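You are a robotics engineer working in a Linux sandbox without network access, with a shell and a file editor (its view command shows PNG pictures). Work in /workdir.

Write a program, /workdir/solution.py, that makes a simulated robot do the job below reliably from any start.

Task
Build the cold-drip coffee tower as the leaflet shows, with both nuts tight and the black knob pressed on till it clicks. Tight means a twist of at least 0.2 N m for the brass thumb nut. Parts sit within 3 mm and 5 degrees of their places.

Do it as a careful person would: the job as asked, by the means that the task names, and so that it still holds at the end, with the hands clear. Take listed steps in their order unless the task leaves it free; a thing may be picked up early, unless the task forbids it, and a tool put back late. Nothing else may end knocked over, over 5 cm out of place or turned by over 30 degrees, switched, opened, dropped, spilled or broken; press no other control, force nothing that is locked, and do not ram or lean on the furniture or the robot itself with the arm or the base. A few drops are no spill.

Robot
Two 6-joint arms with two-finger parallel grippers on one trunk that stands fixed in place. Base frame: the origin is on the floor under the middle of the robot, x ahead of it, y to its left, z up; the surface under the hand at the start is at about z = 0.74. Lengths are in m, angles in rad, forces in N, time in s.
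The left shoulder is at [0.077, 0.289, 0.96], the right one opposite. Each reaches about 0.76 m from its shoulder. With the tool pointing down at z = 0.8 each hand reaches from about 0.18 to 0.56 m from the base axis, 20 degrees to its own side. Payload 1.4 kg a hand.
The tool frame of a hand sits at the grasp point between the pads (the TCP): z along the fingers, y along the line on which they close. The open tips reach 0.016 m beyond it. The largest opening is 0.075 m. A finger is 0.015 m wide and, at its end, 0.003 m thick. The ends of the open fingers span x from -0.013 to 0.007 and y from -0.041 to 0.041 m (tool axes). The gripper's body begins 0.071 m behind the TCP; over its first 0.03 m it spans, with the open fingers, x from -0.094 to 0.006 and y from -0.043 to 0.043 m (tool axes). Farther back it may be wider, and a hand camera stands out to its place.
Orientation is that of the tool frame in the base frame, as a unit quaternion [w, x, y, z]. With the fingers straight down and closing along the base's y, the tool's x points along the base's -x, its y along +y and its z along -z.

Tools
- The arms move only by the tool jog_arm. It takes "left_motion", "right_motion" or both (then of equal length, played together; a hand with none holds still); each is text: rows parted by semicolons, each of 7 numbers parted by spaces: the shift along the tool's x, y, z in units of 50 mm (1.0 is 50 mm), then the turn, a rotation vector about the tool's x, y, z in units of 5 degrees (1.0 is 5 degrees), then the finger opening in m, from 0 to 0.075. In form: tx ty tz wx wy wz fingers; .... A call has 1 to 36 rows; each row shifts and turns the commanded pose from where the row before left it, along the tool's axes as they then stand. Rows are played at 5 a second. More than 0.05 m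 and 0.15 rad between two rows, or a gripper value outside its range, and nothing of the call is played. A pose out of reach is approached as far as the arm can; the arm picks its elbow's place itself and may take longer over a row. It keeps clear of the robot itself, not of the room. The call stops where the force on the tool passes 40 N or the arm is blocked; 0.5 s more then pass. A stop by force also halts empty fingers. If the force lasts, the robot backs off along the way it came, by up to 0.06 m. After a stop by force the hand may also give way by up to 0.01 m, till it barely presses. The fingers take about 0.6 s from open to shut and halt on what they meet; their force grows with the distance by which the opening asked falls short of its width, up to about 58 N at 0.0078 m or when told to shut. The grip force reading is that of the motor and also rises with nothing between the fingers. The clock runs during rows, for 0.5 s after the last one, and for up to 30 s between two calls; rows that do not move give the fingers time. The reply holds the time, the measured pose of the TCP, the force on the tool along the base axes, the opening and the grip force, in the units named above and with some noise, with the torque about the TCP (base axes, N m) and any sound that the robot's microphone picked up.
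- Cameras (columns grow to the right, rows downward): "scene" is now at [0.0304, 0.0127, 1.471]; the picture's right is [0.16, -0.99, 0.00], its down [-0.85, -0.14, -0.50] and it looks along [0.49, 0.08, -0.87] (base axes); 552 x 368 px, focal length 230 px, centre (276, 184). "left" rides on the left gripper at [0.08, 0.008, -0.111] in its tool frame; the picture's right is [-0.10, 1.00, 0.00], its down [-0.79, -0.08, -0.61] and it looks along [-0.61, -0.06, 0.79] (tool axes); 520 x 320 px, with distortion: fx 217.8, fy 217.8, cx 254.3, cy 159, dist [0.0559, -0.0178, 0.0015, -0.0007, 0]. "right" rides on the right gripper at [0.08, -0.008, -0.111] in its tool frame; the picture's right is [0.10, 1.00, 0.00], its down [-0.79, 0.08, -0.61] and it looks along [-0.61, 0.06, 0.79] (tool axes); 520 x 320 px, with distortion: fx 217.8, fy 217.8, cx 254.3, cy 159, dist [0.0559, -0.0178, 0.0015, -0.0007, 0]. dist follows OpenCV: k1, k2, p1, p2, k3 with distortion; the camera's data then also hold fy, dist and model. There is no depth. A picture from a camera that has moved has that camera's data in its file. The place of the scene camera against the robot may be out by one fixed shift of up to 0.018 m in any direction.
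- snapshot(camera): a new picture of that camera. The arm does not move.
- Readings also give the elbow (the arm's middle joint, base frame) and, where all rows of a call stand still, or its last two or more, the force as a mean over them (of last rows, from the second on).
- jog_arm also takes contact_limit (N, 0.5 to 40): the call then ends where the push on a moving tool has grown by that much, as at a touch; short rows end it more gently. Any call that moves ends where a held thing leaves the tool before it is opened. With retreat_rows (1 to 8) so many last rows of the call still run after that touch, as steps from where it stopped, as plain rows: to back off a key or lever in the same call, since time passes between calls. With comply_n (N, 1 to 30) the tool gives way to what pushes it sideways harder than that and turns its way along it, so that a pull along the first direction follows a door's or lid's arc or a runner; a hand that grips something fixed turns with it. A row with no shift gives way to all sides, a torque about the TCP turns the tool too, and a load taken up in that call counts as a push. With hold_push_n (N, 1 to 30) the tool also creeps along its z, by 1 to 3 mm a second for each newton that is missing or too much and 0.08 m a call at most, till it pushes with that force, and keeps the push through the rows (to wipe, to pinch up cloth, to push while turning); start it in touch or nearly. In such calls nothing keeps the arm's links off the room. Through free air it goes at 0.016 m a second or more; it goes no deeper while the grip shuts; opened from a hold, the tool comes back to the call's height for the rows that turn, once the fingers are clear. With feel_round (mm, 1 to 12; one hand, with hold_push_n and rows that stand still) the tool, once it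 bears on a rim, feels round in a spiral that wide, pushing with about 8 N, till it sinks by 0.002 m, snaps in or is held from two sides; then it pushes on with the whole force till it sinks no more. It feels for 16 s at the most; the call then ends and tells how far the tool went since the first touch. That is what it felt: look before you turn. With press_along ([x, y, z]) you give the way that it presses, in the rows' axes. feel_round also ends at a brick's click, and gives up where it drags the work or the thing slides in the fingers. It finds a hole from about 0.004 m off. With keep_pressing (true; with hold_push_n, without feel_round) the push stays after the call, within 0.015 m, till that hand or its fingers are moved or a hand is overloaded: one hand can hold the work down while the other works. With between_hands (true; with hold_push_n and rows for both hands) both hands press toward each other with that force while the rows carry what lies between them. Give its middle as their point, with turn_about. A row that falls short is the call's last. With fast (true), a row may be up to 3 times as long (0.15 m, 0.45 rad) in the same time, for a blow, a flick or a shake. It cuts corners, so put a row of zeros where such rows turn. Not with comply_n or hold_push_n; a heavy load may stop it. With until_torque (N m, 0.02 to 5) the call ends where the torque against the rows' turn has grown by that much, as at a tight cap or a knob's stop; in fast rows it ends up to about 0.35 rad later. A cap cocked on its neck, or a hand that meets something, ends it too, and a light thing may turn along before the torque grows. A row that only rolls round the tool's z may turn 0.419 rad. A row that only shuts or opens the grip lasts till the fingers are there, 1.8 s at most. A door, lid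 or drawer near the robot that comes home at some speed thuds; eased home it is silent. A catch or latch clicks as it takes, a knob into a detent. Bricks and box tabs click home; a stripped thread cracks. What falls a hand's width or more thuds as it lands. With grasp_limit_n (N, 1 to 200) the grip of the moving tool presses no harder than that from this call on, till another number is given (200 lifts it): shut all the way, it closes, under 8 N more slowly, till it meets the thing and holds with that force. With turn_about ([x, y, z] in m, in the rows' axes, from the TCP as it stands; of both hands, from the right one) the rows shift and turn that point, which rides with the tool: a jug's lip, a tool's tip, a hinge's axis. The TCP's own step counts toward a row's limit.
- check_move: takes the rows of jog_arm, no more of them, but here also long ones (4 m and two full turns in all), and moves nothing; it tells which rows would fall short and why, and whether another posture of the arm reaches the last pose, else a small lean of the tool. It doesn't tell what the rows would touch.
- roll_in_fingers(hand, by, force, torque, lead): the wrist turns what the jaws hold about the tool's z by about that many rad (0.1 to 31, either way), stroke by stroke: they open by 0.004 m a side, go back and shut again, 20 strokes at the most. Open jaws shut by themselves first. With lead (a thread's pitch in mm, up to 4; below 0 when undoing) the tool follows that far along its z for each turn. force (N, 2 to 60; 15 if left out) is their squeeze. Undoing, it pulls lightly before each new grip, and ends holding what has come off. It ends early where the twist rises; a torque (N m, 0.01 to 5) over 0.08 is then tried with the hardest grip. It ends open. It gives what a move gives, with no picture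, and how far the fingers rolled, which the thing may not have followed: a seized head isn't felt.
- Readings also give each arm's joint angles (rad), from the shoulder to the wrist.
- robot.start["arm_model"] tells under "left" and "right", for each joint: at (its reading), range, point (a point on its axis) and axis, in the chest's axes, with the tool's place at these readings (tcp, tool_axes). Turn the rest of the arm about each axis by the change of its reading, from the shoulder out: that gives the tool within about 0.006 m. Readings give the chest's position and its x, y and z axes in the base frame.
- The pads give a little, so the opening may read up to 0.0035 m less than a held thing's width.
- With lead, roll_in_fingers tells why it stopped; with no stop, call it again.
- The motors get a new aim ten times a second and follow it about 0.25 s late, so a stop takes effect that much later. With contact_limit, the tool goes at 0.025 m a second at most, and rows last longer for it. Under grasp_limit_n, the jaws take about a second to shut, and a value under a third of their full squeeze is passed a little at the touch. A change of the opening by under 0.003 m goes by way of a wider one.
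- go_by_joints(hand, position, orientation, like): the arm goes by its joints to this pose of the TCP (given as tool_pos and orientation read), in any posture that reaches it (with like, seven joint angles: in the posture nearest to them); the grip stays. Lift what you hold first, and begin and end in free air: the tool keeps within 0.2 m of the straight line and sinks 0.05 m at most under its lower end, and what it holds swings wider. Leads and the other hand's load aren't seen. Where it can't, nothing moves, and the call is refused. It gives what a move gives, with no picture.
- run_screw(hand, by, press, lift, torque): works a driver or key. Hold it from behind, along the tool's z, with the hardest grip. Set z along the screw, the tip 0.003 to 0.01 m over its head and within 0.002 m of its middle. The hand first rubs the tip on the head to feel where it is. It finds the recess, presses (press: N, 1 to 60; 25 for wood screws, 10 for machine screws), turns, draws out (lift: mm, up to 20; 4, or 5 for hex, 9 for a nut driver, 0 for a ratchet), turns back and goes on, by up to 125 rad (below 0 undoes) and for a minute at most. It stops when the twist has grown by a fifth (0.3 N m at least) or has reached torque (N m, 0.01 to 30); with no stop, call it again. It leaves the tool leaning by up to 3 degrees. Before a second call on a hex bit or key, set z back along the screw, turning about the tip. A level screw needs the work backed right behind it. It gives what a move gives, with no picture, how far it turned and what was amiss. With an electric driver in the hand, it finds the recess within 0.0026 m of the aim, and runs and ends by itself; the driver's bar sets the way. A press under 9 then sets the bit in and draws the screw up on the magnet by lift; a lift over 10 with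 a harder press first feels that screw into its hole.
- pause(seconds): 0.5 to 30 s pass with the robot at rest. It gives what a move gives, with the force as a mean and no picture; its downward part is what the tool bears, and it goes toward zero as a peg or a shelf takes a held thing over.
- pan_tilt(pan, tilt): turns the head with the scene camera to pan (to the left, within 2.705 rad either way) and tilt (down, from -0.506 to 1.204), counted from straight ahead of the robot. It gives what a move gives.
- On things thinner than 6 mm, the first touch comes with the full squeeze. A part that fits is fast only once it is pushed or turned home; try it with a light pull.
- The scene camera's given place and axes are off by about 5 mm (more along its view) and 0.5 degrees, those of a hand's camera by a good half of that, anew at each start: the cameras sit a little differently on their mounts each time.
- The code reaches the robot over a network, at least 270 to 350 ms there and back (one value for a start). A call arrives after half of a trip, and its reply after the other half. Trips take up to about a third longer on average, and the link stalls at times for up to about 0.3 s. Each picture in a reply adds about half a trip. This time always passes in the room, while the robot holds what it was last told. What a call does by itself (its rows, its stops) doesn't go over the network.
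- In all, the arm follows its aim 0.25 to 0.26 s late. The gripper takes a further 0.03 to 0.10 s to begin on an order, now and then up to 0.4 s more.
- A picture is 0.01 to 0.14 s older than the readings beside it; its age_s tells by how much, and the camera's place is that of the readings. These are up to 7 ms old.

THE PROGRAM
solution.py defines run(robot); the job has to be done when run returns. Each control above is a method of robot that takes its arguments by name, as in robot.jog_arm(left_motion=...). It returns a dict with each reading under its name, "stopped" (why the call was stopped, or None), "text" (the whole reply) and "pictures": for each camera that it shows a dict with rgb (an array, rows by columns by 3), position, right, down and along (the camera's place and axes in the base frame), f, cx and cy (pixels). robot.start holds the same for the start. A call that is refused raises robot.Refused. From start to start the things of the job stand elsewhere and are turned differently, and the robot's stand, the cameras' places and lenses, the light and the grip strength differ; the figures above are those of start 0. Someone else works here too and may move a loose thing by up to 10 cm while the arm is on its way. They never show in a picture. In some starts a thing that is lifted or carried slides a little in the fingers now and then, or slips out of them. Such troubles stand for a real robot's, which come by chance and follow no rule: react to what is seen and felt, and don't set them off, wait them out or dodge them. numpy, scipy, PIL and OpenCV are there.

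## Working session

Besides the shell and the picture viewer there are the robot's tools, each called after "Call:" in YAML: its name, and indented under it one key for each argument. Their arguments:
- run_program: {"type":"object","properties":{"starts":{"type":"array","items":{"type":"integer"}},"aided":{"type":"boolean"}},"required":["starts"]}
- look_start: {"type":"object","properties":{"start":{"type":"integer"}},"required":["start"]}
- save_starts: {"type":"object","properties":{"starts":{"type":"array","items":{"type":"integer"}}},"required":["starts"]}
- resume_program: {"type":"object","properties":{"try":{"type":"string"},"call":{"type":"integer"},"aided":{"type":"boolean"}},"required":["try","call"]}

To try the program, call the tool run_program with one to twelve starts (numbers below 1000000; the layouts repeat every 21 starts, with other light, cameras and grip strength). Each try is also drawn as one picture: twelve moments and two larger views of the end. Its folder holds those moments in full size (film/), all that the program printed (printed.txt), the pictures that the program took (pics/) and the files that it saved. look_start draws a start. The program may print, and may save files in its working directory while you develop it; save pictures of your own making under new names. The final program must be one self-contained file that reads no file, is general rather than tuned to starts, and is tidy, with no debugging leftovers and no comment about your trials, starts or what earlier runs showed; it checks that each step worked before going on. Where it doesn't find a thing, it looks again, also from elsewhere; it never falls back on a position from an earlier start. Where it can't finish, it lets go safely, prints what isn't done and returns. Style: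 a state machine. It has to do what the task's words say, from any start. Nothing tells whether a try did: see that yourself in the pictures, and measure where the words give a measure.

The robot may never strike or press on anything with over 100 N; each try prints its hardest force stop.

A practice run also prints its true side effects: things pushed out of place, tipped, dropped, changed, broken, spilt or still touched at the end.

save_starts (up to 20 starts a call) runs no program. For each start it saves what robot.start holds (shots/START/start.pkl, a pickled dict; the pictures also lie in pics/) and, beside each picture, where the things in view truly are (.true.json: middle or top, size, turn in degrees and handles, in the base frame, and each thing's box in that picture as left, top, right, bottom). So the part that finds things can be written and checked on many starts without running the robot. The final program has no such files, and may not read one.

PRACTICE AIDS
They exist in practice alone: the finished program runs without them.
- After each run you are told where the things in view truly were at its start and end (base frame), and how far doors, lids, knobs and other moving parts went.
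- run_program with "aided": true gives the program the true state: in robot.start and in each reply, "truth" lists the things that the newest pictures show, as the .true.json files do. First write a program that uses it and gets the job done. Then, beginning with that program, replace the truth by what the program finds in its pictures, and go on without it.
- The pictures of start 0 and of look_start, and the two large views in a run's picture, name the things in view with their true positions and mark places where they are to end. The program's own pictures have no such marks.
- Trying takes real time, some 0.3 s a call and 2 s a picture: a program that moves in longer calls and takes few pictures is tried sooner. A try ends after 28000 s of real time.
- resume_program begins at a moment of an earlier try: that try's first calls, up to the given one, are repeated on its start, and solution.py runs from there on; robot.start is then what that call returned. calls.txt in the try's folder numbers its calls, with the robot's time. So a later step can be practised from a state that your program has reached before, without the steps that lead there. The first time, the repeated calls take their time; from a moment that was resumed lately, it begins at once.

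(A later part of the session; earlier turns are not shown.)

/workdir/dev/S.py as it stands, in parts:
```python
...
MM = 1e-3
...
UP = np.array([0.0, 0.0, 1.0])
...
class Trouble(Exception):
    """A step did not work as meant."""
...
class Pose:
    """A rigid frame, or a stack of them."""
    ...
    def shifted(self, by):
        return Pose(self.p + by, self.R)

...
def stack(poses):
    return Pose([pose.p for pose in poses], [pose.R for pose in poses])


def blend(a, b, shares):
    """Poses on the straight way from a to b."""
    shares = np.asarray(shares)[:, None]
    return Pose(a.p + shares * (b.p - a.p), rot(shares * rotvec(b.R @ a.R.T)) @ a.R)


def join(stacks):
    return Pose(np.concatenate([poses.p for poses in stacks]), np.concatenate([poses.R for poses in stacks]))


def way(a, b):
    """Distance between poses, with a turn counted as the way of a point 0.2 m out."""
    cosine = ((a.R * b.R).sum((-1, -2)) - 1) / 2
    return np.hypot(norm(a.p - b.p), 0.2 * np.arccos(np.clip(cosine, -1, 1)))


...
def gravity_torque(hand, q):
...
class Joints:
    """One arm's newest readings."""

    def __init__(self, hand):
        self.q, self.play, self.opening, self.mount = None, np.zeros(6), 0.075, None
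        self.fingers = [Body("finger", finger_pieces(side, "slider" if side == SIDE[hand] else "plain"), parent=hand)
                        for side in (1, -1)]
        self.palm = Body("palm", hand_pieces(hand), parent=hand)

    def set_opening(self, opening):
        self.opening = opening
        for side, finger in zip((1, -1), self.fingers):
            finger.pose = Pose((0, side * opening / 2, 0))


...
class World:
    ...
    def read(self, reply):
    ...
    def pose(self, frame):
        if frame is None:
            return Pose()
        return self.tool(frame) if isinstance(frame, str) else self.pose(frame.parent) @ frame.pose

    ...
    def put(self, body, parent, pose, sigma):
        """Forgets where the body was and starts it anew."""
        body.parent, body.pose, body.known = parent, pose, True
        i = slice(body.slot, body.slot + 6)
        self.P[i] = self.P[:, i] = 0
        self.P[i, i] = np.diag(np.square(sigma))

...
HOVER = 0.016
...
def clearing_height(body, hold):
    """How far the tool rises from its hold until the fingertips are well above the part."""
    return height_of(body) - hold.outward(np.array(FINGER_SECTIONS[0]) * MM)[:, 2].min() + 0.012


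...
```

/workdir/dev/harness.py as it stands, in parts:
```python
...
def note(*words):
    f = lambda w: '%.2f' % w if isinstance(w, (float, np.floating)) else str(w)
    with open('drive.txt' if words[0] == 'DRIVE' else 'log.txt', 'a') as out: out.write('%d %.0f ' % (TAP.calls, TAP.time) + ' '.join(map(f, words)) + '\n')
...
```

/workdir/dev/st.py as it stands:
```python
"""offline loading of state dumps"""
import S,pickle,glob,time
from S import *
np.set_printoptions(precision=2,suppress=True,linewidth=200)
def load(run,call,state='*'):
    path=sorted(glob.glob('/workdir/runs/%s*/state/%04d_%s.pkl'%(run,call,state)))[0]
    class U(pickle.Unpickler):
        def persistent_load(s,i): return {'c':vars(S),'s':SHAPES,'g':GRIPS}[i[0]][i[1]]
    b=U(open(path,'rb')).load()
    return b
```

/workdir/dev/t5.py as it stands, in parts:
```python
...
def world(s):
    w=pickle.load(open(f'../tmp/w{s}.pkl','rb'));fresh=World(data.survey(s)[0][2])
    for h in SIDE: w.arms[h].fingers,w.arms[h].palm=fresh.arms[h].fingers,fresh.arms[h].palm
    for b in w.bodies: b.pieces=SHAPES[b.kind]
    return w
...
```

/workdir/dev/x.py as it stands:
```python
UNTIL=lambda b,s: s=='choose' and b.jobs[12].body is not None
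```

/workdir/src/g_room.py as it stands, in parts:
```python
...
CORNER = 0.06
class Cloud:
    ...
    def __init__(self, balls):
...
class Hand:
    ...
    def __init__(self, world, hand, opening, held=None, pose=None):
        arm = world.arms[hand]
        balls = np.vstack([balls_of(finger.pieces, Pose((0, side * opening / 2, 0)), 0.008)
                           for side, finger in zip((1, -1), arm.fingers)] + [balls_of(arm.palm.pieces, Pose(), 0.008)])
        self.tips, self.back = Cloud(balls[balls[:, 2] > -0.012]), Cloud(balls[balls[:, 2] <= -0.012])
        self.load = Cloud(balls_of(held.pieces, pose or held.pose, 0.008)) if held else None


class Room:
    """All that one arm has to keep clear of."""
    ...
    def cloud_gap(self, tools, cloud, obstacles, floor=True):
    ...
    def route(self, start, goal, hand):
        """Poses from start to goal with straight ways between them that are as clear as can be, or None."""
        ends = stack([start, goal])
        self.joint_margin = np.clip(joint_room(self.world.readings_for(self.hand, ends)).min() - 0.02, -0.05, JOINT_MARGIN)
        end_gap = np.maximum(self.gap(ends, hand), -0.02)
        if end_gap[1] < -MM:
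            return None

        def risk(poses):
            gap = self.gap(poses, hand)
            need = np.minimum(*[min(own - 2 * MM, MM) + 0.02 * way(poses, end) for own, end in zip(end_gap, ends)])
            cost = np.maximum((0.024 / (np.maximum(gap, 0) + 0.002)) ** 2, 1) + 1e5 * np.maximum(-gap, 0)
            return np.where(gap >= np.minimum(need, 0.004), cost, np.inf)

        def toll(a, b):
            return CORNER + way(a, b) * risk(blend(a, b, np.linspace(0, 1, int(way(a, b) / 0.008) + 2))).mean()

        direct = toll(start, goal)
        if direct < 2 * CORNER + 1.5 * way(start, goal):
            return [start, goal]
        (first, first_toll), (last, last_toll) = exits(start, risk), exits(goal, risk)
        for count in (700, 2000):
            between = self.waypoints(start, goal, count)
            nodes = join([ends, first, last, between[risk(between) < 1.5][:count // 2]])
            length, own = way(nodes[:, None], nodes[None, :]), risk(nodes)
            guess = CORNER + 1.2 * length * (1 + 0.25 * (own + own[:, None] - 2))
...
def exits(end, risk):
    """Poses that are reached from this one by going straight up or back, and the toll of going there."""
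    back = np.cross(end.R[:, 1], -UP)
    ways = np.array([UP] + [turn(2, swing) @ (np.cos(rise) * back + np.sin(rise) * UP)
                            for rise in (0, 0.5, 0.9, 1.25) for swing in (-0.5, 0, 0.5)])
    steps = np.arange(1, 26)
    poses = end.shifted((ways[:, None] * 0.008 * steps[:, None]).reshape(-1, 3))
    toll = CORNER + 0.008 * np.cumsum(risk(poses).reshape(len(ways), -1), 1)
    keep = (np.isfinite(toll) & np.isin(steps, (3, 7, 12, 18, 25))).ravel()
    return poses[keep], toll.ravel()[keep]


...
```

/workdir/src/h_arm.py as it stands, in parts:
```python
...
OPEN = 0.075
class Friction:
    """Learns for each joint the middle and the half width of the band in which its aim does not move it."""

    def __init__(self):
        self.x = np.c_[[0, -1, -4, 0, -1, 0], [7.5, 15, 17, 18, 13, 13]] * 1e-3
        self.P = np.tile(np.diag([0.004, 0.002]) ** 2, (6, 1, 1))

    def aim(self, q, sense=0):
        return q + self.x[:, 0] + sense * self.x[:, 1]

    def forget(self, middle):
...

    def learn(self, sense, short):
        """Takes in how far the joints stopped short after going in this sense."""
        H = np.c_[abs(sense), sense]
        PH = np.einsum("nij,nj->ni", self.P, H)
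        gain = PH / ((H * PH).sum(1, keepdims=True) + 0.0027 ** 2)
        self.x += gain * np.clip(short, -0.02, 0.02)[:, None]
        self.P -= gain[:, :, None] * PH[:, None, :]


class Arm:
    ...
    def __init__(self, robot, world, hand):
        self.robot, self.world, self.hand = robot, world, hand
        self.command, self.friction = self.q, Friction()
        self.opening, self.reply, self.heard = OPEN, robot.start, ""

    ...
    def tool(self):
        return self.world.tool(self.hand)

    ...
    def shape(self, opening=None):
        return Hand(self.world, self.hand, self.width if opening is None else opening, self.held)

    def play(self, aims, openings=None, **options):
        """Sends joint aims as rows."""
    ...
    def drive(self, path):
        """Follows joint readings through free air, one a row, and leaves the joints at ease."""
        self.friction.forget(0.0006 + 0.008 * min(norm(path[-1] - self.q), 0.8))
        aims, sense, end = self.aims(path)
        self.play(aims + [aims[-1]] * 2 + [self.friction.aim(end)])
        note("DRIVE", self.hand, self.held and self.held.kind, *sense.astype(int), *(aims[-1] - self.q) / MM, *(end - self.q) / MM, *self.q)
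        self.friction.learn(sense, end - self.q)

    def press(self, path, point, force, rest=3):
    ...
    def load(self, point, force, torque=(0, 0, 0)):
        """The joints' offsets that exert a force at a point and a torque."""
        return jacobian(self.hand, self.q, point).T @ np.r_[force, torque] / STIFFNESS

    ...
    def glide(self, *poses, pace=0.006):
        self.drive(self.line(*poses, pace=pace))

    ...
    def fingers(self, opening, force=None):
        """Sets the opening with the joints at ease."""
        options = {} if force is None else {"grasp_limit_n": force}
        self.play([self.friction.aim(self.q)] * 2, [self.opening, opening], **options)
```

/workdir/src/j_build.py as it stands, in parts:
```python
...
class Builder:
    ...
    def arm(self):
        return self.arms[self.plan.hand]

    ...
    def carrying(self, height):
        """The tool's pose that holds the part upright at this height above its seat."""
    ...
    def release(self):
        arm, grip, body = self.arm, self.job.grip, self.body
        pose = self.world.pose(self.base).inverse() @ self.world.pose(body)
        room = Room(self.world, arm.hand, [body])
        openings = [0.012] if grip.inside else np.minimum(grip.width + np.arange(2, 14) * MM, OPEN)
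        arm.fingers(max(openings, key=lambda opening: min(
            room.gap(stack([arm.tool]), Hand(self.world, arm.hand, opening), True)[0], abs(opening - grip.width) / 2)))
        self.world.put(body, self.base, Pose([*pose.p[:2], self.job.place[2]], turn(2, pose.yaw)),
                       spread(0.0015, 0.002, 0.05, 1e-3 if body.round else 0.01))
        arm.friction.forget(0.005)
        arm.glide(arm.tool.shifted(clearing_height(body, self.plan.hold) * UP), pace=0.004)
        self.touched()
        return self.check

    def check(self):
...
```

```bash
cd /workdir; python3 - <<'E'
s=open('src/h_arm.py').read()
s=s.replace('''    def __init__(self):
        self.x = np.c_[[0, -1, -4, 0, -1, 0], [7.5, 15, 17, 18, 13, 13]] * 1e-3
        self.P = np.tile(np.diag([0.004, 0.002]) ** 2, (6, 1, 1))

    def aim(self, q, sense=0):
        return q + self.x[:, 0] + sense * self.x[:, 1]
''','''    def __init__(self, hand):
        self.hand, self.x = hand, np.c_[[0, -2, -3, -1, 0, 0], [8, 18, 16, 15, 13.5, 13.5]] * 1e-3
        self.P = np.tile(np.diag([0.004, 0.002]) ** 2, (6, 1, 1))

    def drag(self, q):
        """The band of the shoulder and of the elbow widens with the weight that they bear."""
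        return np.array([1, 0.33, 0.42, 1, 1, 1]) + np.array([0, 0.12, 0.115, 0, 0, 0]) * abs(gravity_torque(self.hand, q))

    def aim(self, q, sense=0):
        return q + self.x[:, 0] + sense * self.drag(q) * self.x[:, 1]
''')
s=s.replace('''    def learn(self, sense, short):
        """Takes in how far the joints stopped short after going in this sense."""
        H = np.c_[abs(sense), sense]
''','''    def learn(self, q, sense, short):
        """Takes in how far the joints stopped short after going in this sense."""
        H = np.c_[abs(sense), sense * self.drag(q)]
''')
s=s.replace("self.q, Friction()","self.q, Friction(hand)")
s=s.replace('''        self.friction.learn(sense, end - self.q)
''','''        if abs(end - self.q).max() > 0.032:
            raise Trouble(f"the {self.hand} arm is held back")
        self.friction.learn(self.q, sense, end - self.q)
''')
s=s.replace('''        self.play([self.friction.aim(self.q)] * 2, [self.opening, opening], **options)
''','''        self.play([self.friction.aim(self.q)] * 2, [self.opening, opening], **options)
        if force is None and self.width < opening - 0.0025 < OPEN - 0.0025:
            self.play([self.command], self.width - 0.001)
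''')
open('src/h_arm.py','w').write(s)

s=open('src/g_room.py').read()
a=s.index('        if end_gap[1] < -MM:');b=s.index('        direct = toll')
s=s[:a]+'''        if end_gap[1] < -3 * MM:
            return None

        def risk(poses, along=np.zeros(3)):
            """The toll for each metre. A graze counts for less when going straight up or down."""
            gap, slot = self.gap(poses, hand), np.clip(end_gap.min() - 2 * MM, -2.5 * MM, MM)
            need = np.minimum(*[own - 2 * MM + 0.2 * way(poses, end) for own, end in zip(end_gap, ends)])
            cost = np.maximum((0.024 / (np.maximum(gap, 0) + 0.002)) ** 2 - 1, 0) + 1e5 * np.maximum(-gap, 0)
            return np.where(gap >= np.minimum(need, slot), 1 + cost * (1.05 - along[..., 2] ** 2), np.inf)

        def toll(a, b):
            poses = blend(a, b, np.linspace(0, 1, int(way(a, b) / 0.008) + 2))
            return CORNER + way(a, b) * risk(poses, (b.p - a.p) / (way(a, b) + 1e-9)).mean()

'''+s[b:]
s=s.replace("np.cumsum(risk(poses).reshape(len(ways), -1), 1)","np.cumsum(risk(poses, np.repeat(ways, len(steps), 0)).reshape(len(ways), -1), 1)")
open('src/g_room.py','w').write(s)

s=open('src/j_build.py').read()
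a=s.index('        room = Room(self.world, arm.hand, [body])\n        openings');b=s.index('        self.world.put(body, self.base, Pose([*pose.p[:2]')
s=s[:a]+'''        room = Room(self.world, arm.hand, [body])
        spare = room.cloud_gap(stack([arm.tool]), arm.shape(grip.width).back, room.obstacles)[0]
        arm.fingers(0.012 if grip.inside else min(grip.width + np.clip(spare - MM, 0.8 * MM, 0.012), OPEN))
        note("release", spare / MM, arm.opening / MM, arm.width / MM)
'''+s[b:]
s=s.replace('''        arm.glide(arm.tool.shifted(clearing_height(body, self.plan.hold) * UP), pace=0.004)
''','''        arm.glide(arm.tool.shifted(clearing_height(body, self.plan.hold) * UP), pace=0.004)
        if spare < 0.012:
            arm.fingers(0.02)
''')
open('src/j_build.py','w').write(s)
E
cd dev; python3 build.py harness.py x.py; cat > t6.py <<'E'
from st import *
for run,call in (('017_start22',57),('017_start23',24),('017_start24',25)):
  b=load(run,call,'carry')
  w=b.world;arm=b.arm;job=b.job
  for h,a in w.arms.items():
    f=Joints(h)
    for x,y in zip(a.fingers+[a.palm],f.fingers+[f.palm]): x.pieces=y.pieces
  for k in range(2):
    room,hand=Room(w,arm.hand),arm.shape()
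    goal=b.carrying(job.entry+HOVER);t=time.time()
    r=room.route(arm.tool,goal,hand)
    print('%.1f'%(time.time()-t),r and [p.p for p in r], r and np.array([room.gap(blend(p,q,np.linspace(0,1,30)),hand).min()/MM for p,q in zip(r,r[1:])]))
E
python3 t6.py
```

```text
1.1 [array([ 0.36, -0.16,  0.82]), array([ 0.41, -0.06,  1.06]), array([0.37, 0.07, 1.03]), array([0.37, 0.07, 0.83])] [27.99 17.97  4.33]
1.0 [array([ 0.36, -0.16,  0.82]), array([ 0.43, -0.03,  1.05]), array([0.37, 0.07, 0.98]), array([0.37, 0.07, 0.83])] [27.99 10.33  4.33]
0.6 [array([0.28, 0.09, 0.78]), array([0.28, 0.09, 0.98]), array([0.39, 0.07, 1.  ]), array([0.39, 0.07, 0.8 ])] [15.08 25.05  1.  ]
0.6 [array([0.28, 0.09, 0.78]), array([0.28, 0.09, 0.98]), array([0.39, 0.07, 1.  ]), array([0.39, 0.07, 0.8 ])] [15.08 25.05  1.  ]
0.5 [array([0.32, 0.05, 0.78]), array([0.32, 0.05, 0.98]), array([0.44, 0.08, 1.  ]), array([0.44, 0.08, 0.8 ])] [17.62 23.7   1.5 ]
0.6 [array([0.32, 0.05, 0.78]), array([0.32, 0.05, 0.98]), array([0.44, 0.08, 1.  ]), array([0.44, 0.08, 0.8 ])] [17.62 23.7   1.5 ]
```

Call:
run_program:
  starts: [21,23,25,22]
  aided: true

```text
start 21: the program ran to its end; ended at 929 s after 386 calls; force stops 0; side effects: none; picture: runs/021_start21/film.png
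truly, at the start (base frame, m): tower base middle [0.447, 0.053, 0.857], turned -84.0 degrees; cork mat middle [0.326, 0.053, 0.745], turned 98.0 degrees; glass carafe middle [0.385, -0.086, 0.769], turned 160.0 degrees; white funnel lid middle [0.274, -0.028, 0.747], turned -94.0 degrees; wooden pillar middle [0.533, -0.079, 0.793], turned -89.0 degrees; wooden pillar middle [0.534, -0.127, 0.793], turned -89.0 degrees; wooden pillar middle [0.581, -0.078, 0.793], turned -89.0 degrees; wooden pillar middle [0.582, -0.126, 0.793], turned -89.0 degrees; tower shelf middle [0.558, 0.059, 0.745], turned -94.0 degrees; black collar middle [0.259, 0.155, 0.748], turned -44.0 degrees; tower shelf middle [0.553, 0.251, 0.745], turned -89.0 degrees; black collar middle [0.276, 0.255, 0.748], turned -110.0 degrees; amber grounds cylinder middle [0.366, 0.228, 0.773], turned 26.0 degrees; ceramic filter disc middle [0.292, 0.341, 0.761], turned 8.0 degrees; steel drip dish middle [0.458, 0.315, 0.747], turned 67.0 degrees; blue water flask middle [0.553, 0.391, 0.779], turned 3.0 degrees
truly, at the end (base frame, m): tower base middle [0.447, 0.054, 0.857], turned -85.0 degrees; cork mat middle [0.447, 0.054, 0.763], turned 152.0 degrees; glass carafe middle [0.446, 0.053, 0.797], turned -141.0 degrees; white funnel lid middle [0.446, 0.053, 0.826], turned -40.0 degrees; wooden pillar middle [0.452, -0.005, 0.803], turned -54.0 degrees; wooden pillar middle [0.44, 0.114, 0.803], turned -90.0 degrees; wooden pillar middle [0.452, -0.005, 0.903], turned -53.0 degrees; wooden pillar middle [0.441, 0.114, 0.903], turned -19.0 degrees; tower shelf middle [0.558, 0.059, 0.745], turned -94.0 degrees; black collar middle [0.446, 0.055, 0.858], turned 29.0 degrees; tower shelf middle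 [0.446, 0.055, 0.853], turned -84.0 degrees; black collar middle [0.276, 0.255, 0.748], turned -110.0 degrees; amber grounds cylinder middle [0.445, 0.055, 0.883], turned -35.0 degrees; steel drip dish middle [0.445, 0.056, 0.917], turned 25.0 degrees; brass valve needle middle [0.557, -0.163, 0.808], turned -88.0 degrees; wooden flask lid middle [0.298, -0.139, 0.746], turned 93.0 degrees
<run_path>.Trouble: the left arm is held back

start 23: the program ran to its end; ended at 49 s after 20 calls; force stops 0; side effects: none; picture: runs/021_start23/film.png
truly, at the start (base frame, m): tower base middle [0.382, 0.078, 0.857], turned -95.0 degrees; cork mat middle [0.272, 0.096, 0.745], turned -72.0 degrees; glass carafe middle [0.384, -0.104, 0.769], turned -91.0 degrees; white funnel lid middle [0.269, -0.02, 0.747], turned -88.0 degrees; wooden pillar middle [0.478, -0.097, 0.793], turned -71.0 degrees; wooden pillar middle [0.494, -0.143, 0.793], turned -71.0 degrees; wooden pillar middle [0.523, -0.082, 0.793], turned -71.0 degrees; wooden pillar middle [0.539, -0.127, 0.793], turned -71.0 degrees; tower shelf middle [0.528, 0.055, 0.745], turned -78.0 degrees; black collar middle [0.216, 0.179, 0.748], turned -96.0 degrees; tower shelf middle [0.508, 0.244, 0.745], turned -70.0 degrees; black collar middle [0.215, 0.248, 0.748], turned -93.0 degrees; amber grounds cylinder middle [0.348, 0.275, 0.773], turned 58.0 degrees; ceramic filter disc middle [0.466, 0.387, 0.761], turned -107.0 degrees; steel drip dish middle [0.217, 0.336, 0.747], turned 90.0 degrees; blue water flask middle [0.291, 0.384, 0.779], turned -92.0 degrees
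truly, at the end (base frame, m): tower base middle [0.382, 0.078, 0.857], turned -95.0 degrees; cork mat middle [0.272, 0.096, 0.745], turned -72.0 degrees; glass carafe middle [0.384, -0.104, 0.769], turned -91.0 degrees; white funnel lid middle [0.269, -0.02, 0.747], turned -88.0 degrees; wooden pillar middle [0.478, -0.097, 0.793], turned -71.0 degrees; wooden pillar middle [0.494, -0.143, 0.793], turned -71.0 degrees; wooden pillar middle [0.523, -0.082, 0.793], turned -71.0 degrees; wooden pillar middle [0.539, -0.127, 0.793], turned -71.0 degrees; tower shelf middle [0.528, 0.055, 0.745], turned -78.0 degrees; black collar middle [0.216, 0.179, 0.748], turned -96.0 degrees; tower shelf middle [0.508, 0.244, 0.745], turned -70.0 degrees; black collar middle [0.215, 0.248, 0.748], turned -93.0 degrees; amber grounds cylinder middle [0.348, 0.275, 0.773], turned 58.0 degrees; ceramic filter disc middle [0.466, 0.387, 0.761], turned -107.0 degrees; steel drip dish middle [0.217, 0.336, 0.747], turned 90.0 degrees; blue water flask middle [0.291, 0.384, 0.779], turned -92.0 degrees
<run_path>.Trouble: the right arm fell short

start 25: the program ran to its end; ended at 223 s after 94 calls; force stops 0; side effects: none; picture: runs/021_start25/film.png
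truly, at the start (base frame, m): tower base middle [0.446, 0.099, 0.857], turned -86.0 degrees; cork mat middle [0.293, 0.05, 0.745], turned -128.0 degrees; glass carafe middle [0.386, -0.054, 0.769], turned 7.0 degrees; white funnel lid middle [0.287, -0.05, 0.747], turned -92.0 degrees; wooden pillar middle [0.527, -0.093, 0.793], turned -90.0 degrees; wooden pillar middle [0.527, -0.141, 0.793], turned -90.0 degrees; wooden pillar middle [0.575, -0.093, 0.793], turned -90.0 degrees; wooden pillar middle [0.575, -0.141, 0.793], turned -90.0 degrees; tower shelf middle [0.552, 0.034, 0.745], turned -92.0 degrees; black collar middle [0.3, 0.161, 0.748], turned -44.0 degrees; tower shelf middle [0.576, 0.209, 0.745], turned -83.0 degrees; black collar middle [0.282, 0.359, 0.748], turned 138.0 degrees; amber grounds cylinder middle [0.414, 0.354, 0.773], turned -14.0 degrees; ceramic filter disc middle [0.453, 0.244, 0.761], turned 2.0 degrees; steel drip dish middle [0.539, 0.345, 0.747], turned 56.0 degrees; blue water flask middle [0.348, 0.261, 0.779], turned -108.0 degrees
truly, at the end (base frame, m): tower base middle [0.444, 0.1, 0.857], turned -86.0 degrees; cork mat middle [0.444, 0.099, 0.763], turned -97.0 degrees; glass carafe middle [0.445, 0.099, 0.797], turned 60.0 degrees; white funnel lid middle [0.296, -0.007, 0.747], turned -90.0 degrees; wooden pillar middle [0.527, -0.093, 0.793], turned -90.0 degrees; wooden pillar middle [0.527, -0.141, 0.793], turned -90.0 degrees; wooden pillar middle [0.575, -0.093, 0.793], turned -90.0 degrees; wooden pillar middle [0.575, -0.141, 0.793], turned -90.0 degrees; tower shelf middle [0.552, 0.034, 0.745], turned -92.0 degrees; black collar middle [0.3, 0.161, 0.748], turned -44.0 degrees; tower shelf middle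 [0.576, 0.209, 0.745], turned -83.0 degrees; black collar middle [0.282, 0.359, 0.748], turned 138.0 degrees; amber grounds cylinder middle [0.414, 0.354, 0.773], turned -14.0 degrees; ceramic filter disc middle [0.453, 0.244, 0.761], turned 2.0 degrees; steel drip dish middle [0.539, 0.345, 0.747], turned 56.0 degrees; blue water flask middle [0.348, 0.261, 0.779], turned -108.0 degrees
<run_path>.Trouble: the left arm stopped in row 9 (left hand): the held thing left the tool; the commanded pose is now the measured one

start 22: the program ran to its end; ended at 965 s after 394 calls; force stops 0; side effects: none; picture: runs/021_start22/film.png
truly, at the start (base frame, m): tower base middle [0.366, 0.067, 0.857], turned -101.0 degrees; cork mat middle [0.235, 0.088, 0.745], turned -81.0 degrees; glass carafe middle [0.354, -0.156, 0.769], turned -77.0 degrees; white funnel lid middle [0.238, -0.046, 0.747], turned -79.0 degrees; wooden pillar middle [0.489, -0.069, 0.793], turned -81.0 degrees; wooden pillar middle [0.496, -0.117, 0.793], turned -81.0 degrees; wooden pillar middle [0.536, -0.062, 0.793], turned -81.0 degrees; wooden pillar middle [0.544, -0.109, 0.793], turned -81.0 degrees; tower shelf middle [0.483, 0.073, 0.745], turned -94.0 degrees; black collar middle [0.25, 0.182, 0.748], turned 81.0 degrees; tower shelf middle [0.502, 0.266, 0.745], turned -73.0 degrees; black collar middle [0.215, 0.28, 0.748], turned 39.0 degrees; amber grounds cylinder middle [0.373, 0.257, 0.773], turned -168.0 degrees; ceramic filter disc middle [0.294, 0.251, 0.761], turned 180.0 degrees; steel drip dish middle [0.223, 0.376, 0.747], turned -90.0 degrees; blue water flask middle [0.394, 0.372, 0.779], turned -97.0 degrees
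truly, at the end (base frame, m): tower base middle [0.368, 0.065, 0.857], turned -104.0 degrees; cork mat middle [0.368, 0.066, 0.763], turned 56.0 degrees; glass carafe middle [0.368, 0.064, 0.797], turned -30.0 degrees; white funnel lid middle [0.367, 0.065, 0.826], turned 105.0 degrees; wooden pillar middle [0.354, 0.007, 0.803], turned -68.0 degrees; wooden pillar middle [0.354, 0.007, 0.903], turned -96.0 degrees; wooden pillar middle [0.382, 0.123, 0.803], turned -11.0 degrees; wooden pillar middle [0.383, 0.123, 0.903], turned -47.0 degrees; tower shelf middle [0.483, 0.073, 0.745], turned -94.0 degrees; black collar middle [0.367, 0.066, 0.858], turned 106.0 degrees; tower shelf middle [0.368, 0.066, 0.853], turned -104.0 degrees; black collar middle [0.215, 0.28, 0.748], turned 39.0 degrees; amber grounds cylinder middle [0.367, 0.066, 0.883], turned 100.0 degrees; ceramic filter disc middle [0.365, 0.066, 0.891], turned -158.0 degrees; steel drip dish middle [0.367, 0.066, 0.917], turned -171.0 degrees; blue water flask middle [0.394, 0.372, 0.779], turned -97.0 degrees
<run_path>.Trouble: the right arm is held back
```

```bash
cd /workdir; cat > dev/lg.py <<'E'
"""lg.py RUN [lo hi]: compact log"""
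import sys,glob,re
d=sorted(glob.glob('/workdir/runs/%s*'%sys.argv[1]))
lo,hi=(int(x) for x in (sys.argv[2:4] if len(sys.argv)>3 else (0,99999)))
for r in d:
    print('==',r.split('/')[-1]);L=[l.rstrip() for l in open(r+'/log.txt') if l[0].isdigit() or 'Trouble' in l or 'Error' in l];out=[]
    L=[l for l in L if not l[0].isdigit() or lo<=int(l.split()[0])<=hi]
    for i,l in enumerate(L):
        w=l.split();k=w[2] if len(w)>2 else ''
        if k in('align','grasp') and i+1<len(L) and L[i+1].split()[2:3]==[k]: n=globals().get('n',0)+1;continue
        l=re.sub(r'\[\s*','[',re.sub(r'\s*\]',']',re.sub(r'\s+',' ',l)))
        if k=='align': l=l[:l.rindex('[')]
        if k in('align','grasp'): l+=' x%d'%(globals().get('n',0)+1);n=0
        out.append(l[:150] if k=='PLAN' or not l[0].isdigit() else ' '+l.split(' ',2)[2][:150])
    print(''.join(('\n' if o[0]!=' ' else ';')+o for o in out))
E
python3 dev/lg.py 021_start21
```

```text
== 021_start21

13 27 PLAN cork mat left 10 0.20 13.10 -48.00 5.67; approach 0.73 [-0.6 -1.7 0.]; grasp miss [0.9 -0.5 -0.] x2; width 58.20 17.4 [0.5 0.6 0.]; carry 0.63 [-0.5 -1.7 166.3] [2.2 -0.1 19.3] 3.15; align 0.66 [1.3 -0.5 9.7] 1.21 [0. 10.7 0. -2.7 -1.4 0.]  x8; enter [-1. 1.2 -2.6] [-0.8 0.5 1.1]; press [-0.3 1.3 -4.2] [-2.4 1.7 2.2]; release 0.00 60.40 58.80; CHECK cork mat 0.72 [0.8 -0.2 0.1] 2.47 [0.3 0.2 0.4]
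47 107 PLAN carafe left 60 0.60 2.30 -54.00 5.73; approach 0.61 [-1.4 0.3 -0.1]; grasp miss [-0.2 0.4 -1.2] x5; width 56.90 16.8 [0.1 -0. 0.2]; carry 0.64 [-10.7 -2.8 19.2] [38.4 -0. 27.8] 1.14; align 0.71 [1.6 -0.1 3.2] 0.16 [0. 5.8 0. 2.1 -5.9 0.]  x8; enter [-0.6 -0.4 0.3] [-0.7 0.8 1.3]; press [0.2 -0.7 -0.1] [0. -0.4 2.6]; release 3.50 60.50 60.70; CHECK carafe 0.66 [-1.2 0.7 0.7] 0.18 [0.3 0.2 0.2]
85 193 PLAN funnel lid left 50 0.50 6.70 -66.00 -6.75; approach 0.81 [-3.5 0.9 -1.2]; grasp miss [-0.3 0.8 -0.7] x2; width 56.20 16.8 [-0. -0.4 0.3]; carry 0.62 [-11.7 -6.6 57.4] [12.4 0. 23.] 3.70; align 0.62 [1.7 -1.4 13.6] 0.68 [0. 17.1 0. 0.4 -0.3 0.]  x5; enter [-0.8 1.2 -4.2] [-1. 0.1 0.6]; press [0.3 1.5 -6.9] [-0.7 -0.7 2.5]; release 0.00 58.40 57.80; CHECK funnel lid 0.75 [-1.6 0.2 0.4] 0.25 [0.3 0.2 0.2]
115 263 PLAN lower pillar 1 right 60 0.30 1.50 6.00 41.03; approach 0.67 [-0.5 -0.2 -2.5]; grasp miss [-0. 0.3 -0.8] x2; width 17.00 27.0 [0. -0.1 0.1]; amiss needle 0.32; carry 0.89 [-1.8 -2.9 230.2] [68.3 -0. 43.4] 0.46; amiss needle 0.34; align 0.89 [-0.5 -0.3 221.7] 0.37 [0. 12.6 0. -1.3 0. 0.]  x3; enter [-0.3 0.2 -5.] [-1.5 -0.6 0.3]; press [-1.3 -1.8 -14.4] [2.5 2.6 0.5]; lower [-1.6 -0.2 -0.4] [0.5 -0.4 3.]; lower2 [-0.9 -1. -1.3] [-1.9 -0.9 4.6]; release 4.29 20.89 21.00; CHECK lower pillar 1 0.67 [-1. 1. 0.2] 1.99 [0.9 0.9 0.3]
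145 338 PLAN lower pillar 2 left 60 0.20 1.60 -30.00 -25.02; approach 0.52 [0.7 0.8 2.7]; grasp miss [-0.2 0.2 -0.8] x2; width 16.40 27.6 [-0.3 -0.6 0.2]; carry 0.89 [-0.1 -0.9 232.8] [67.4 -0.2 44.3] 0.30; align 0.89 [-0.2 0.6 220.3] 0.30 [0. 11. 0. -1. -2.2 0.]  x3; enter [0.5 0.2 -3.9] [-1.6 1.9 -0.4]; press [-0.7 2.2 -12.6] [2.2 -0.5 1.]; lower [0.8 -1. 4.6] [0.5 0. 1.2]; lower2 [0.3 1.6 -1.3] [0.8 -0.5 1.6]; release 4.04 20.64 20.30; CHECK lower pillar 2 0.69 [-0.1 0.8 -0.] 1.23 [1.1 0.7 0.3]
176 421 PLAN lower shelf left 25 0.50 0.50 -6.00 -1.80; approach 0.79 [-0.5 0.3 0.3]; grasp miss [0.8 0.3 0.3] x1; width 30.40 0.0 [0.3 0. 0.4]; carry 0.72 [1.2 -0.9 141.3] [3.9 -0.2 19.7] 0.27; align 0.75 [-0.1 0.2 132.3] 0.36 [0. 14.3 0. 0.8 0.1 3.8]  x7; enter [0.3 -0.1 -4.6] [-1.2 1.2 -1.2]; press [-0.3 -0.9 -12.1] [3.6 -2.1 -0.1]; lower [-0.1 -0.9 3.7] [0.2 0. 0.8]; lower2 [1. 0.9 -0.] [-0.7 0.1 5.]; release 10.66 12.00 13.00; CHECK lower shelf 0.70 [0.2 -0.5 -0.1] 0.76 [0.2 0.2 0.2]
208 499 PLAN lower collar left 10 0.30 1.70 -66.00 5.25; approach 0.75 [0.1 1.2 1.]; grasp miss [-0.6 0.6 -0.1] x4; width 49.20 15.9 [0. -0.1 0.1]; carry 0.65 [1.6 -0.3 60.8] [4.7 -0. 24.] 1.17; align 0.65 [0.9 -0.9 12.5] 0.69 [0. 10.1 0. 1. 1.2 0.]  x6; enter [-1.8 0.9 -8.2] [-1.5 1.8 1.2]; press [-0.7 -0.4 -7.2] [4. -2.3 1.5]; release 4.62 53.22 53.20; CHECK lower collar 0.65 [1. -0.4 0.1] 1.63 [0.2 0.2 0.2]
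241 575 PLAN amber cylinder left 20 0.10 0.40 -18.00 -78.91; approach 0.76 [-2.2 -0.3 -2.2]; grasp miss [0.9 0.1 -0.6] x1; width 50.40 15.8 [0.1 -0.3 0.1]; carry 0.55 [1.6 0.6 31.4] [17.3 0. 55.3] 0.86; align 0.61 [1.6 -0.6 23.8] 0.62 [0. 14.3 0. 1.3 -1.3 0.]  x3; enter [-1.5 1.5 -9.5] [-2. 0.9 -1.1]; lower [0.5 -0. 6.1] [2.4 -1.6 -0.1]; lower2 [-1. 0.2 0.1] [-0.4 -0.3 4.6]; release 15.17 64.00 64.20; CHECK amber cylinder 0.66 [1. 1.8 1.2] 0.41 [0.2 0.3 0.2]
267 639 PLAN filter disc left 20 0.60 1.00 48.00 -36.75; approach 0.67 [-0.8 -1.2 0.3]; grasp miss [-0.6 -0.7 -0.3] x2; width 12.20 21.0 [0.1 -0. 0.1]; carry 0.64 [0.5 1.7 58.] [15.8 -0.1 48.4] 0.96; align 0.68 [0. -0.4 51.8] 0.55 [0. 14.4 0. -1.1 1.7 0.]  x3; enter [-0.2 0.6 -4.] [-1.5 0.7 -0.9]; press [-0.5 0.9 -11.2] [1.7 -1.9 0.8]; lower [1.1 -2.2 6.9] [2.5 -1.6 0.6]; lower2 [0.6 0.9 0.6] [-1. 0.4 7.1]; release 11.20 22.20 21.70; CHECK filter disc 0.54 [0.4 2.9 2.3] 0.81 [0.2 0.2 0.2]
296 709 PLAN drip dish left 20 0.10 13.00 6.00 -36.81; approach 0.89 [-0.3 -1.9 -0.7]; grasp miss [0.8 0.1 -0.] x2; width 51.20 16.7 [0.1 0.2 0.1]; amiss pillar 0.30; carry 0.55 [1.7 0.9 18.8] [4.5 0.1 23.4] 1.34; amiss pillar 0.34; align 0.53 [0.9 -0.2 9.9] 0.04 [0. 10.3 0. 1.5 -1.3 0.]  x3; enter [-0. 0.3 -5.3] [-3.2 1.7 0.1]; press [-0. 0.5 -3.9] [1.6 -0.8 1.2]; release 6.26 56.86 57.10; CHECK drip dish 0.67 [1.5 2. 1.4] 0.34 [0.2 0.2 0.2]
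323 772 PLAN upper pillar 1 right 35 0.30 1.60 0.00 35.23; approach 0.64 [-0.7 0.9 -3.9]; grasp miss [-0.5 -0.1 -2.2] x5; width 17.10 28.4 [1.1 0.4 1.2]; carry 0.75 [2.6 -2.6 130.4] [46.6 -0.5 66.9] 0.45; align 0.81 [-0.4 -0.7 122.5] 0.12 [0. 14.2 0. -1.6 -1.4 0.]  x2; enter [-0.3 -0. -6.2] [-1.3 -1.4 -1.6]; press [-1.7 -1.6 -15.4] [3. 2.2 2.2]; lower [-1.5 0. 0.3] [0.7 -0.8 1.3]; lower2 [-1.1 -0.3 -0.9] [1.7 0.9 4.7]; release 4.72 21.32 21.10; CHECK upper pillar 1 0.70 [0. 0.1 0.8] 0.58 [0.3 0.3 0.2]
357 850 PLAN upper pillar 2 right 50 0.70 1.60 -30.00 47.60; approach 0.74 [-2.6 -1.4 -4.2]; grasp miss [0.1 0.5 0.5] x1; width 16.00 27.9 [0.2 0. 0.2]; amiss needle 0.32; carry 0.87 [1.7 -3.7 132.7] [59.5 0.7 52.5] 0.60; amiss needle 0.30; align 0.88 [-0.1 0.5 120.4] 0.27 [0. 7.6 0. 1.8 1.9 0.]  x2; enter [0.1 0.4 -1.6] [-1.5 -1. 0.6]; press [-1.2 -0.8 -15.4] [2.5 2.8 -0.2]; lower [-0.4 -0.8 1.1] [0.1 -0.3 0.9]; lower2 [0.3 -0.4 0.1] [2.3 2.7 3.2]; release 4.55 21.15 21.00; amiss needle 0.28; CHECK upper pillar 2 0.78 [0. 0.2 0.2] 0.14 [0.3 0.3 0.2]
384 912 PLAN upper shelf left 30 0.50 0.20 -78.00 -68.39; Traceback (most recent call last):; raise Trouble(f"the {self.hand} arm is held back")
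<run_path>.Trouble: the left arm is held back; END real 1322 cpu 91
```

View /workdir/runs/021_start21/film.png

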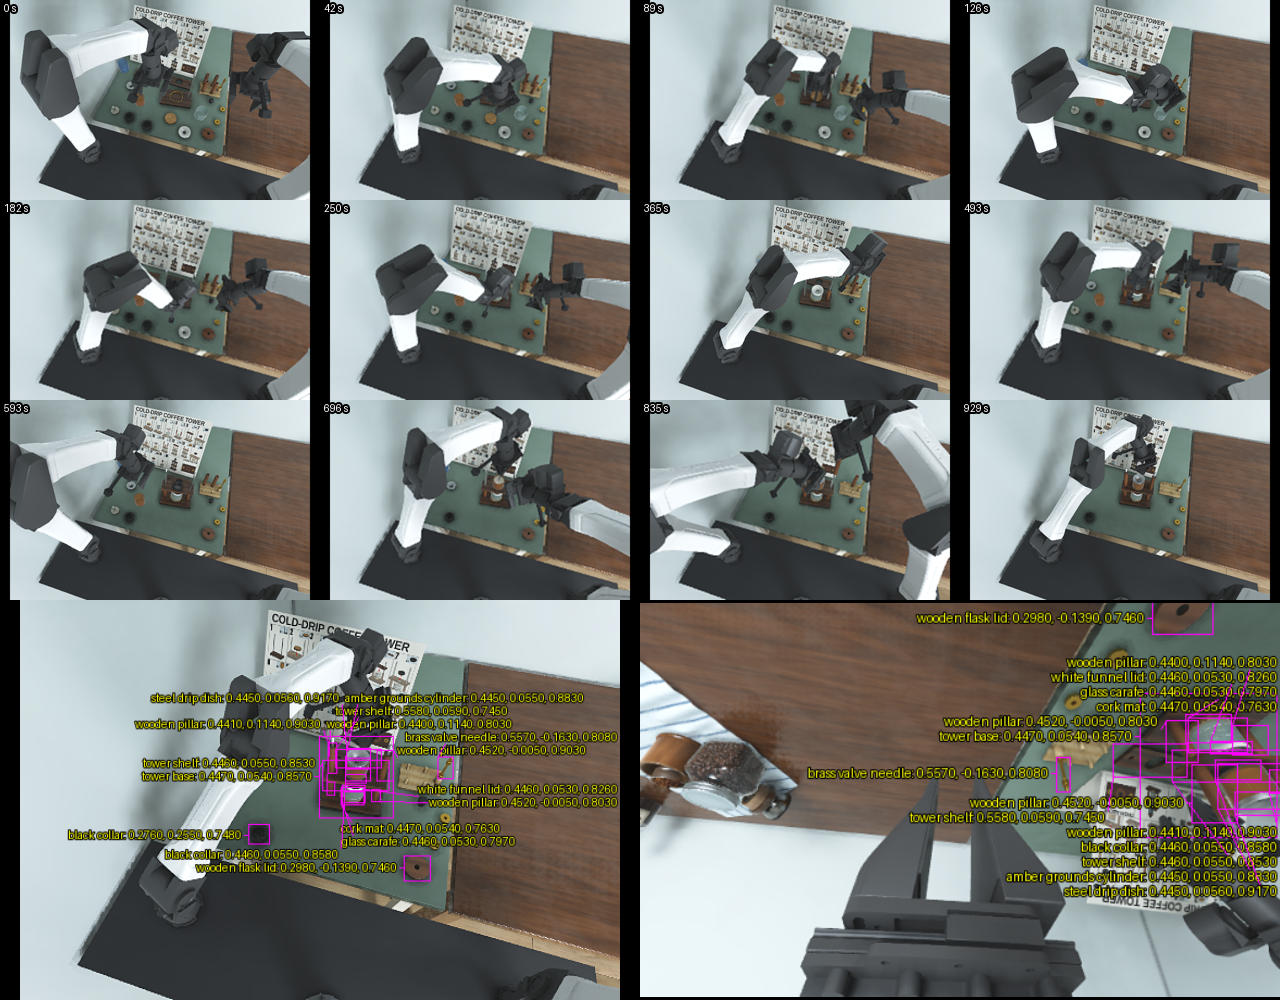

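```bash
cd /workdir; tail -n 2 runs/021_start21/drive.txt; tail -n 2 runs/021_start22/drive.txt; grep -B8 Trouble: runs/021_start22/log.txt | cut -c1-150; python3 dev/lg.py 021_start22 200 999; python3 dev/lg.py 021_start23; python3 dev/lg.py 021_start25 70 99
```

```text
385 923 DRIVE right None -1 1 -1 1 1 -1 -6.17 26.01 -34.24 11.76 15.03 -11.25 4.48 7.63 -6.59 -8.02 2.33 2.53 -0.48 -0.10 1.55 1.39 1.40 -0.53
386 929 DRIVE left None 1 1 -1 1 1 1 3.82 -0.47 27.62 -8.07 12.07 9.91 -2.61 -23.36 43.28 -20.65 -1.25 -0.48 0.38 1.13 0.54 1.19 1.16 -0.86
393 958 DRIVE left None -1 1 -1 1 -1 -1 4.35 24.61 -42.36 25.50 -7.26 -2.83 8.90 5.82 -1.22 0.54 0.84 7.27 -0.01 -0.27 1.60 1.45 1.53 -0.08
394 965 DRIVE right None 1 1 -1 1 1 1 13.79 6.76 20.81 -7.17 9.31 18.33 -2.72 -21.03 41.95 -23.34 -8.32 -5.61 0.70 1.15 0.56 1.04 1.38 -0.38
  File "solution.py", line 1980, in approach
    arm.travel(lookout(self.world, arm.hand, self.taking(clear)))
    ~~~~~~~~~~^^^^^^^^^^^^^^^^^^^^^^^^^^^^^^^^^^^^^^^^^^^^^^^^^^^
  File "solution.py", line 1546, in travel
    self.drive(self.readings(rows[:last + 1]))
    ~~~~~~~~~~^^^^^^^^^^^^^^^^^^^^^^^^^^^^^^^^
  File "solution.py", line 1493, in drive
    raise Trouble(f"the {self.hand} arm is held back")
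<run_path>.Trouble: the right arm is held back
== 021_start22
; MOVED amber [-0.5 -7.2 -0.] 0.59; carry 0.81 [-2. -1.2 141.4] [2.5 -0.1 19.7] 0.31; align 0.72 [-0. 0.4 131.4] 0.19 [0. 14.7 0. 0. -2. -1.]  x4; enter [0.5 0.3 -4.5] [-1.2 0.4 0.]; press [0.1 0.4 -10.8] [2.1 -1.8 0.8]; lower [1.4 -0.5 4.9] [-1. 1.3 3.5]; lower2 [1.7 -0.5 2.7] [-1.4 1. 3.]; release 12.05 12.00 13.40; CHECK lower shelf 0.60 [0.1 -0.3 -0.3] 1.29 [0.2 0.2 0.2]
218 539 PLAN lower collar left 5 0.60 15.00 -66.00 -35.68; approach 0.67 [-1.2 0.4 -1.3]; grasp miss [-0.2 0.1 -0.1] x2; width 48.50 15.8 [0.2 -0. -0.1]; carry 0.64 [-1.2 -0.1 68.6] [2. -0. 23.9] 0.37; align 0.67 [1.1 -0.4 13.6] 0.69 [0. 15.1 0. -1.3 -1.7 0.]  x5; enter [-1.2 0.8 -4.4] [-0.9 0.5 -0.6]; press [0.4 -0.6 -7.2] [2.9 -1.6 2.5]; release -0.50 50.40 55.20; CHECK lower collar 0.61 [1.3 -0.4 0.1] 0.64 [0.2 0.3 0.2]
248 609 PLAN amber cylinder left 15 0.10 0.50 -6.00 -97.40; approach 0.62 [0.2 0.5 1.2]; grasp miss [-0.5 0.1 -0.4] x1; width 50.70 15.9 [0.1 -0.1 0.]; carry 0.57 [-2.2 2.2 32.5] [15.8 -0. 56.2] 1.97; align 0.56 [0.9 -0.8 22.6] 0.40 [0. 13.9 0. -0.1 0.7 0.]  x3; enter [-0.9 1.1 -5.5] [-1.3 -0.5 -0.7]; press [-0.7 1.3 -11.3] [2.4 -2.4 -0.9]; lower [-0.5 0.2 3.7] [-0.4 -0.7 1.]; lower2 [0.2 0.2 0.8] [0.9 -1.3 4.5]; release 14.69 64.00 63.40; CHECK amber cylinder 0.55 [2.3 0.6 1.3] 1.84 [0.3 0.3 0.2]
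275 675 PLAN filter disc left 20 0.30 1.00 -60.00 -37.79; approach 0.67 [-0.8 0.2 -0.9]; grasp miss [0.6 1. -0.9] x1; width 12.10 17.8 [0.4 0.6 0.2]; carry 0.63 [-2.3 -0.7 61.8] [14.5 -0.2 49.4] 0.77; align 0.62 [0. -0.6 52.6] 0.11 [0. 19.5 0. -1.2 2.2 0.]  x4; enter [-0.8 0.2 -5.] [-0.2 1.2 0.]; press [-1.1 1.4 -11.9] [1.3 -1.3 0.3]; lower [-0.7 0.1 2.2] [-0.9 0.3 3.3]; lower2 [0.4 0.3 1.6] [-1.4 0.7 6.8]; release 16.09 24.00 23.80; CHECK filter disc 0.47 [0. 1.8 0.8] 0.94 [0.5 0.4 0.9]
303 737 PLAN drip dish left -10 13.60 13.40 -24.00 -103.98; approach 0.84 [-0.3 -0.1 -0.2]; grasp miss [-0.8 -0.7 0.] x2; width 50.70 16.3 [0.2 0.1 0.2]; carry 0.55 [-4.9 -1. 20.1] [0.7 -0. 22.1] 1.78; MOVED filter [1.9 5.2 1.1] 0.41; align 0.56 [0.5 -0.8 10.6] 0.58 [0. 15. 0. 1.3 1. 0.]  x3; enter [0.2 0.5 -3.] [-2. 1.1 1.1]; press [1.5 -0.8 -3.6] [2. -2.8 2.3]; release 20.86 63.60 64.00; CHECK drip dish 0.57 [0.6 0.2 1.1] 2.72 [0.2 0.3 0.4]
330 802 PLAN upper pillar 1 left 40 0.30 1.60 -18.00 -31.68; approach 0.71 [-1.6 -0. -1.7]; grasp miss [0.2 0.6 -0.1] x2; width 16.30 26.6 [0.2 -0. 0.2]; amiss filter 0.10; carry 0.84 [0.7 1.6 135.9] [49.1 -0. 63.7] 0.29; amiss filter 0.09; align 0.81 [0.1 0.4 118.4] 0.35 [0. 6.1 0. -0.5 -1.3 0.]  x3; enter [0.3 0.2 -7.2] [-0.8 1.3 -1.5]; lower [0.9 -0.3 1.8] [0.3 0. 0.9]; lower2 [0. -0.5 0.6] [0.6 -1. 3.3]; release 4.72 21.32 23.90; amiss filter 0.13; CHECK upper pillar 1 0.66 [0. -0.2 0.8] 0.12 [0.3 0.3 0.2]
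358 874 PLAN upper pillar 2 left 45 0.40 1.60 -60.00 -25.67; approach 0.74 [-0. 2.4 -0.8]; grasp miss [-0. -0.4 -0.1] x1; width 15.80 26.6 [0.9 -0.5 0.6]; carry 0.71 [-2.7 -0.9 136.2] [54.5 -0.2 59.1] 2.22; align 0.71 [-1.4 0.5 120.2] 0.59 [0. 14. 0. -4.4 0.9 0.]  x8; enter [0.2 0.2 -3.] [-0.7 0.9 -0.5]; press [-0.5 0.3 -12.1] [2.1 -1.6 1.7]; lower [3. -1.2 4.2] [1.4 -0.2 0.5]; lower2 [2.3 -1.4 1.4] [1.5 0.1 0.8]; release 4.48 21.08 21.40; CHECK upper pillar 2 0.71 [0.4 -0.9 0.6] 0.35 [0.7 0.5 0.2]
392 950 PLAN upper shelf right 25 0.20 0.20 66.00 56.98; Traceback (most recent call last):; raise Trouble(f"the {self.hand} arm is held back")
<run_path>.Trouble: the right arm is held back; END real 1382 cpu 99
== 021_start23

13 27 PLAN cork mat right -15 6.70 3.80 108.00 173.93; REPLY ["right hand out of reach, approached as far as the arm can: row 12 (row 12: the arm would meet the robot's body; short by 0.006 m and 0.0 rad)"; Traceback (most recent call last):; raise Trouble(f"the {self.hand} arm fell short")
<run_path>.Trouble: the right arm fell short; END real 66 cpu 11
== 021_start25
; align 0.67 [2.7 -1.6 6.8] 0.85 [0. 15.6 0. 1.4 -2.2 0.]  x4; enter [1.4 -0.2 0.9] [-1.4 -0.2 1.8]; press [0.7 -1.3 1.2] [0.3 -0.2 0.8]; release 3.50 60.50 61.10; CHECK carafe 0.54 [-0.9 -0.7 0.7] 0.25 [0.3 0.2 0.2]
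81 187 PLAN funnel lid left 25 0.10 9.70 -78.00 -104.07; approach 0.90 [-1.3 1.4 -0.6]; grasp miss [-0.6 0.4 -0.6] x3; width 56.70 16.2 [0. -0.1 -0.]; REPLY ['stopped in row 9 (left hand): the held thing left the tool; the commanded pose is now the measured one']; Traceback (most recent call last):; raise Trouble(f"the {self.hand} arm {self.reply['stopped']}")
<run_path>.Trouble: the left arm stopped in row 9 (left hand): the held thing left the tool; the commanded pose is now the measured one; END real 299 cpu 31
```

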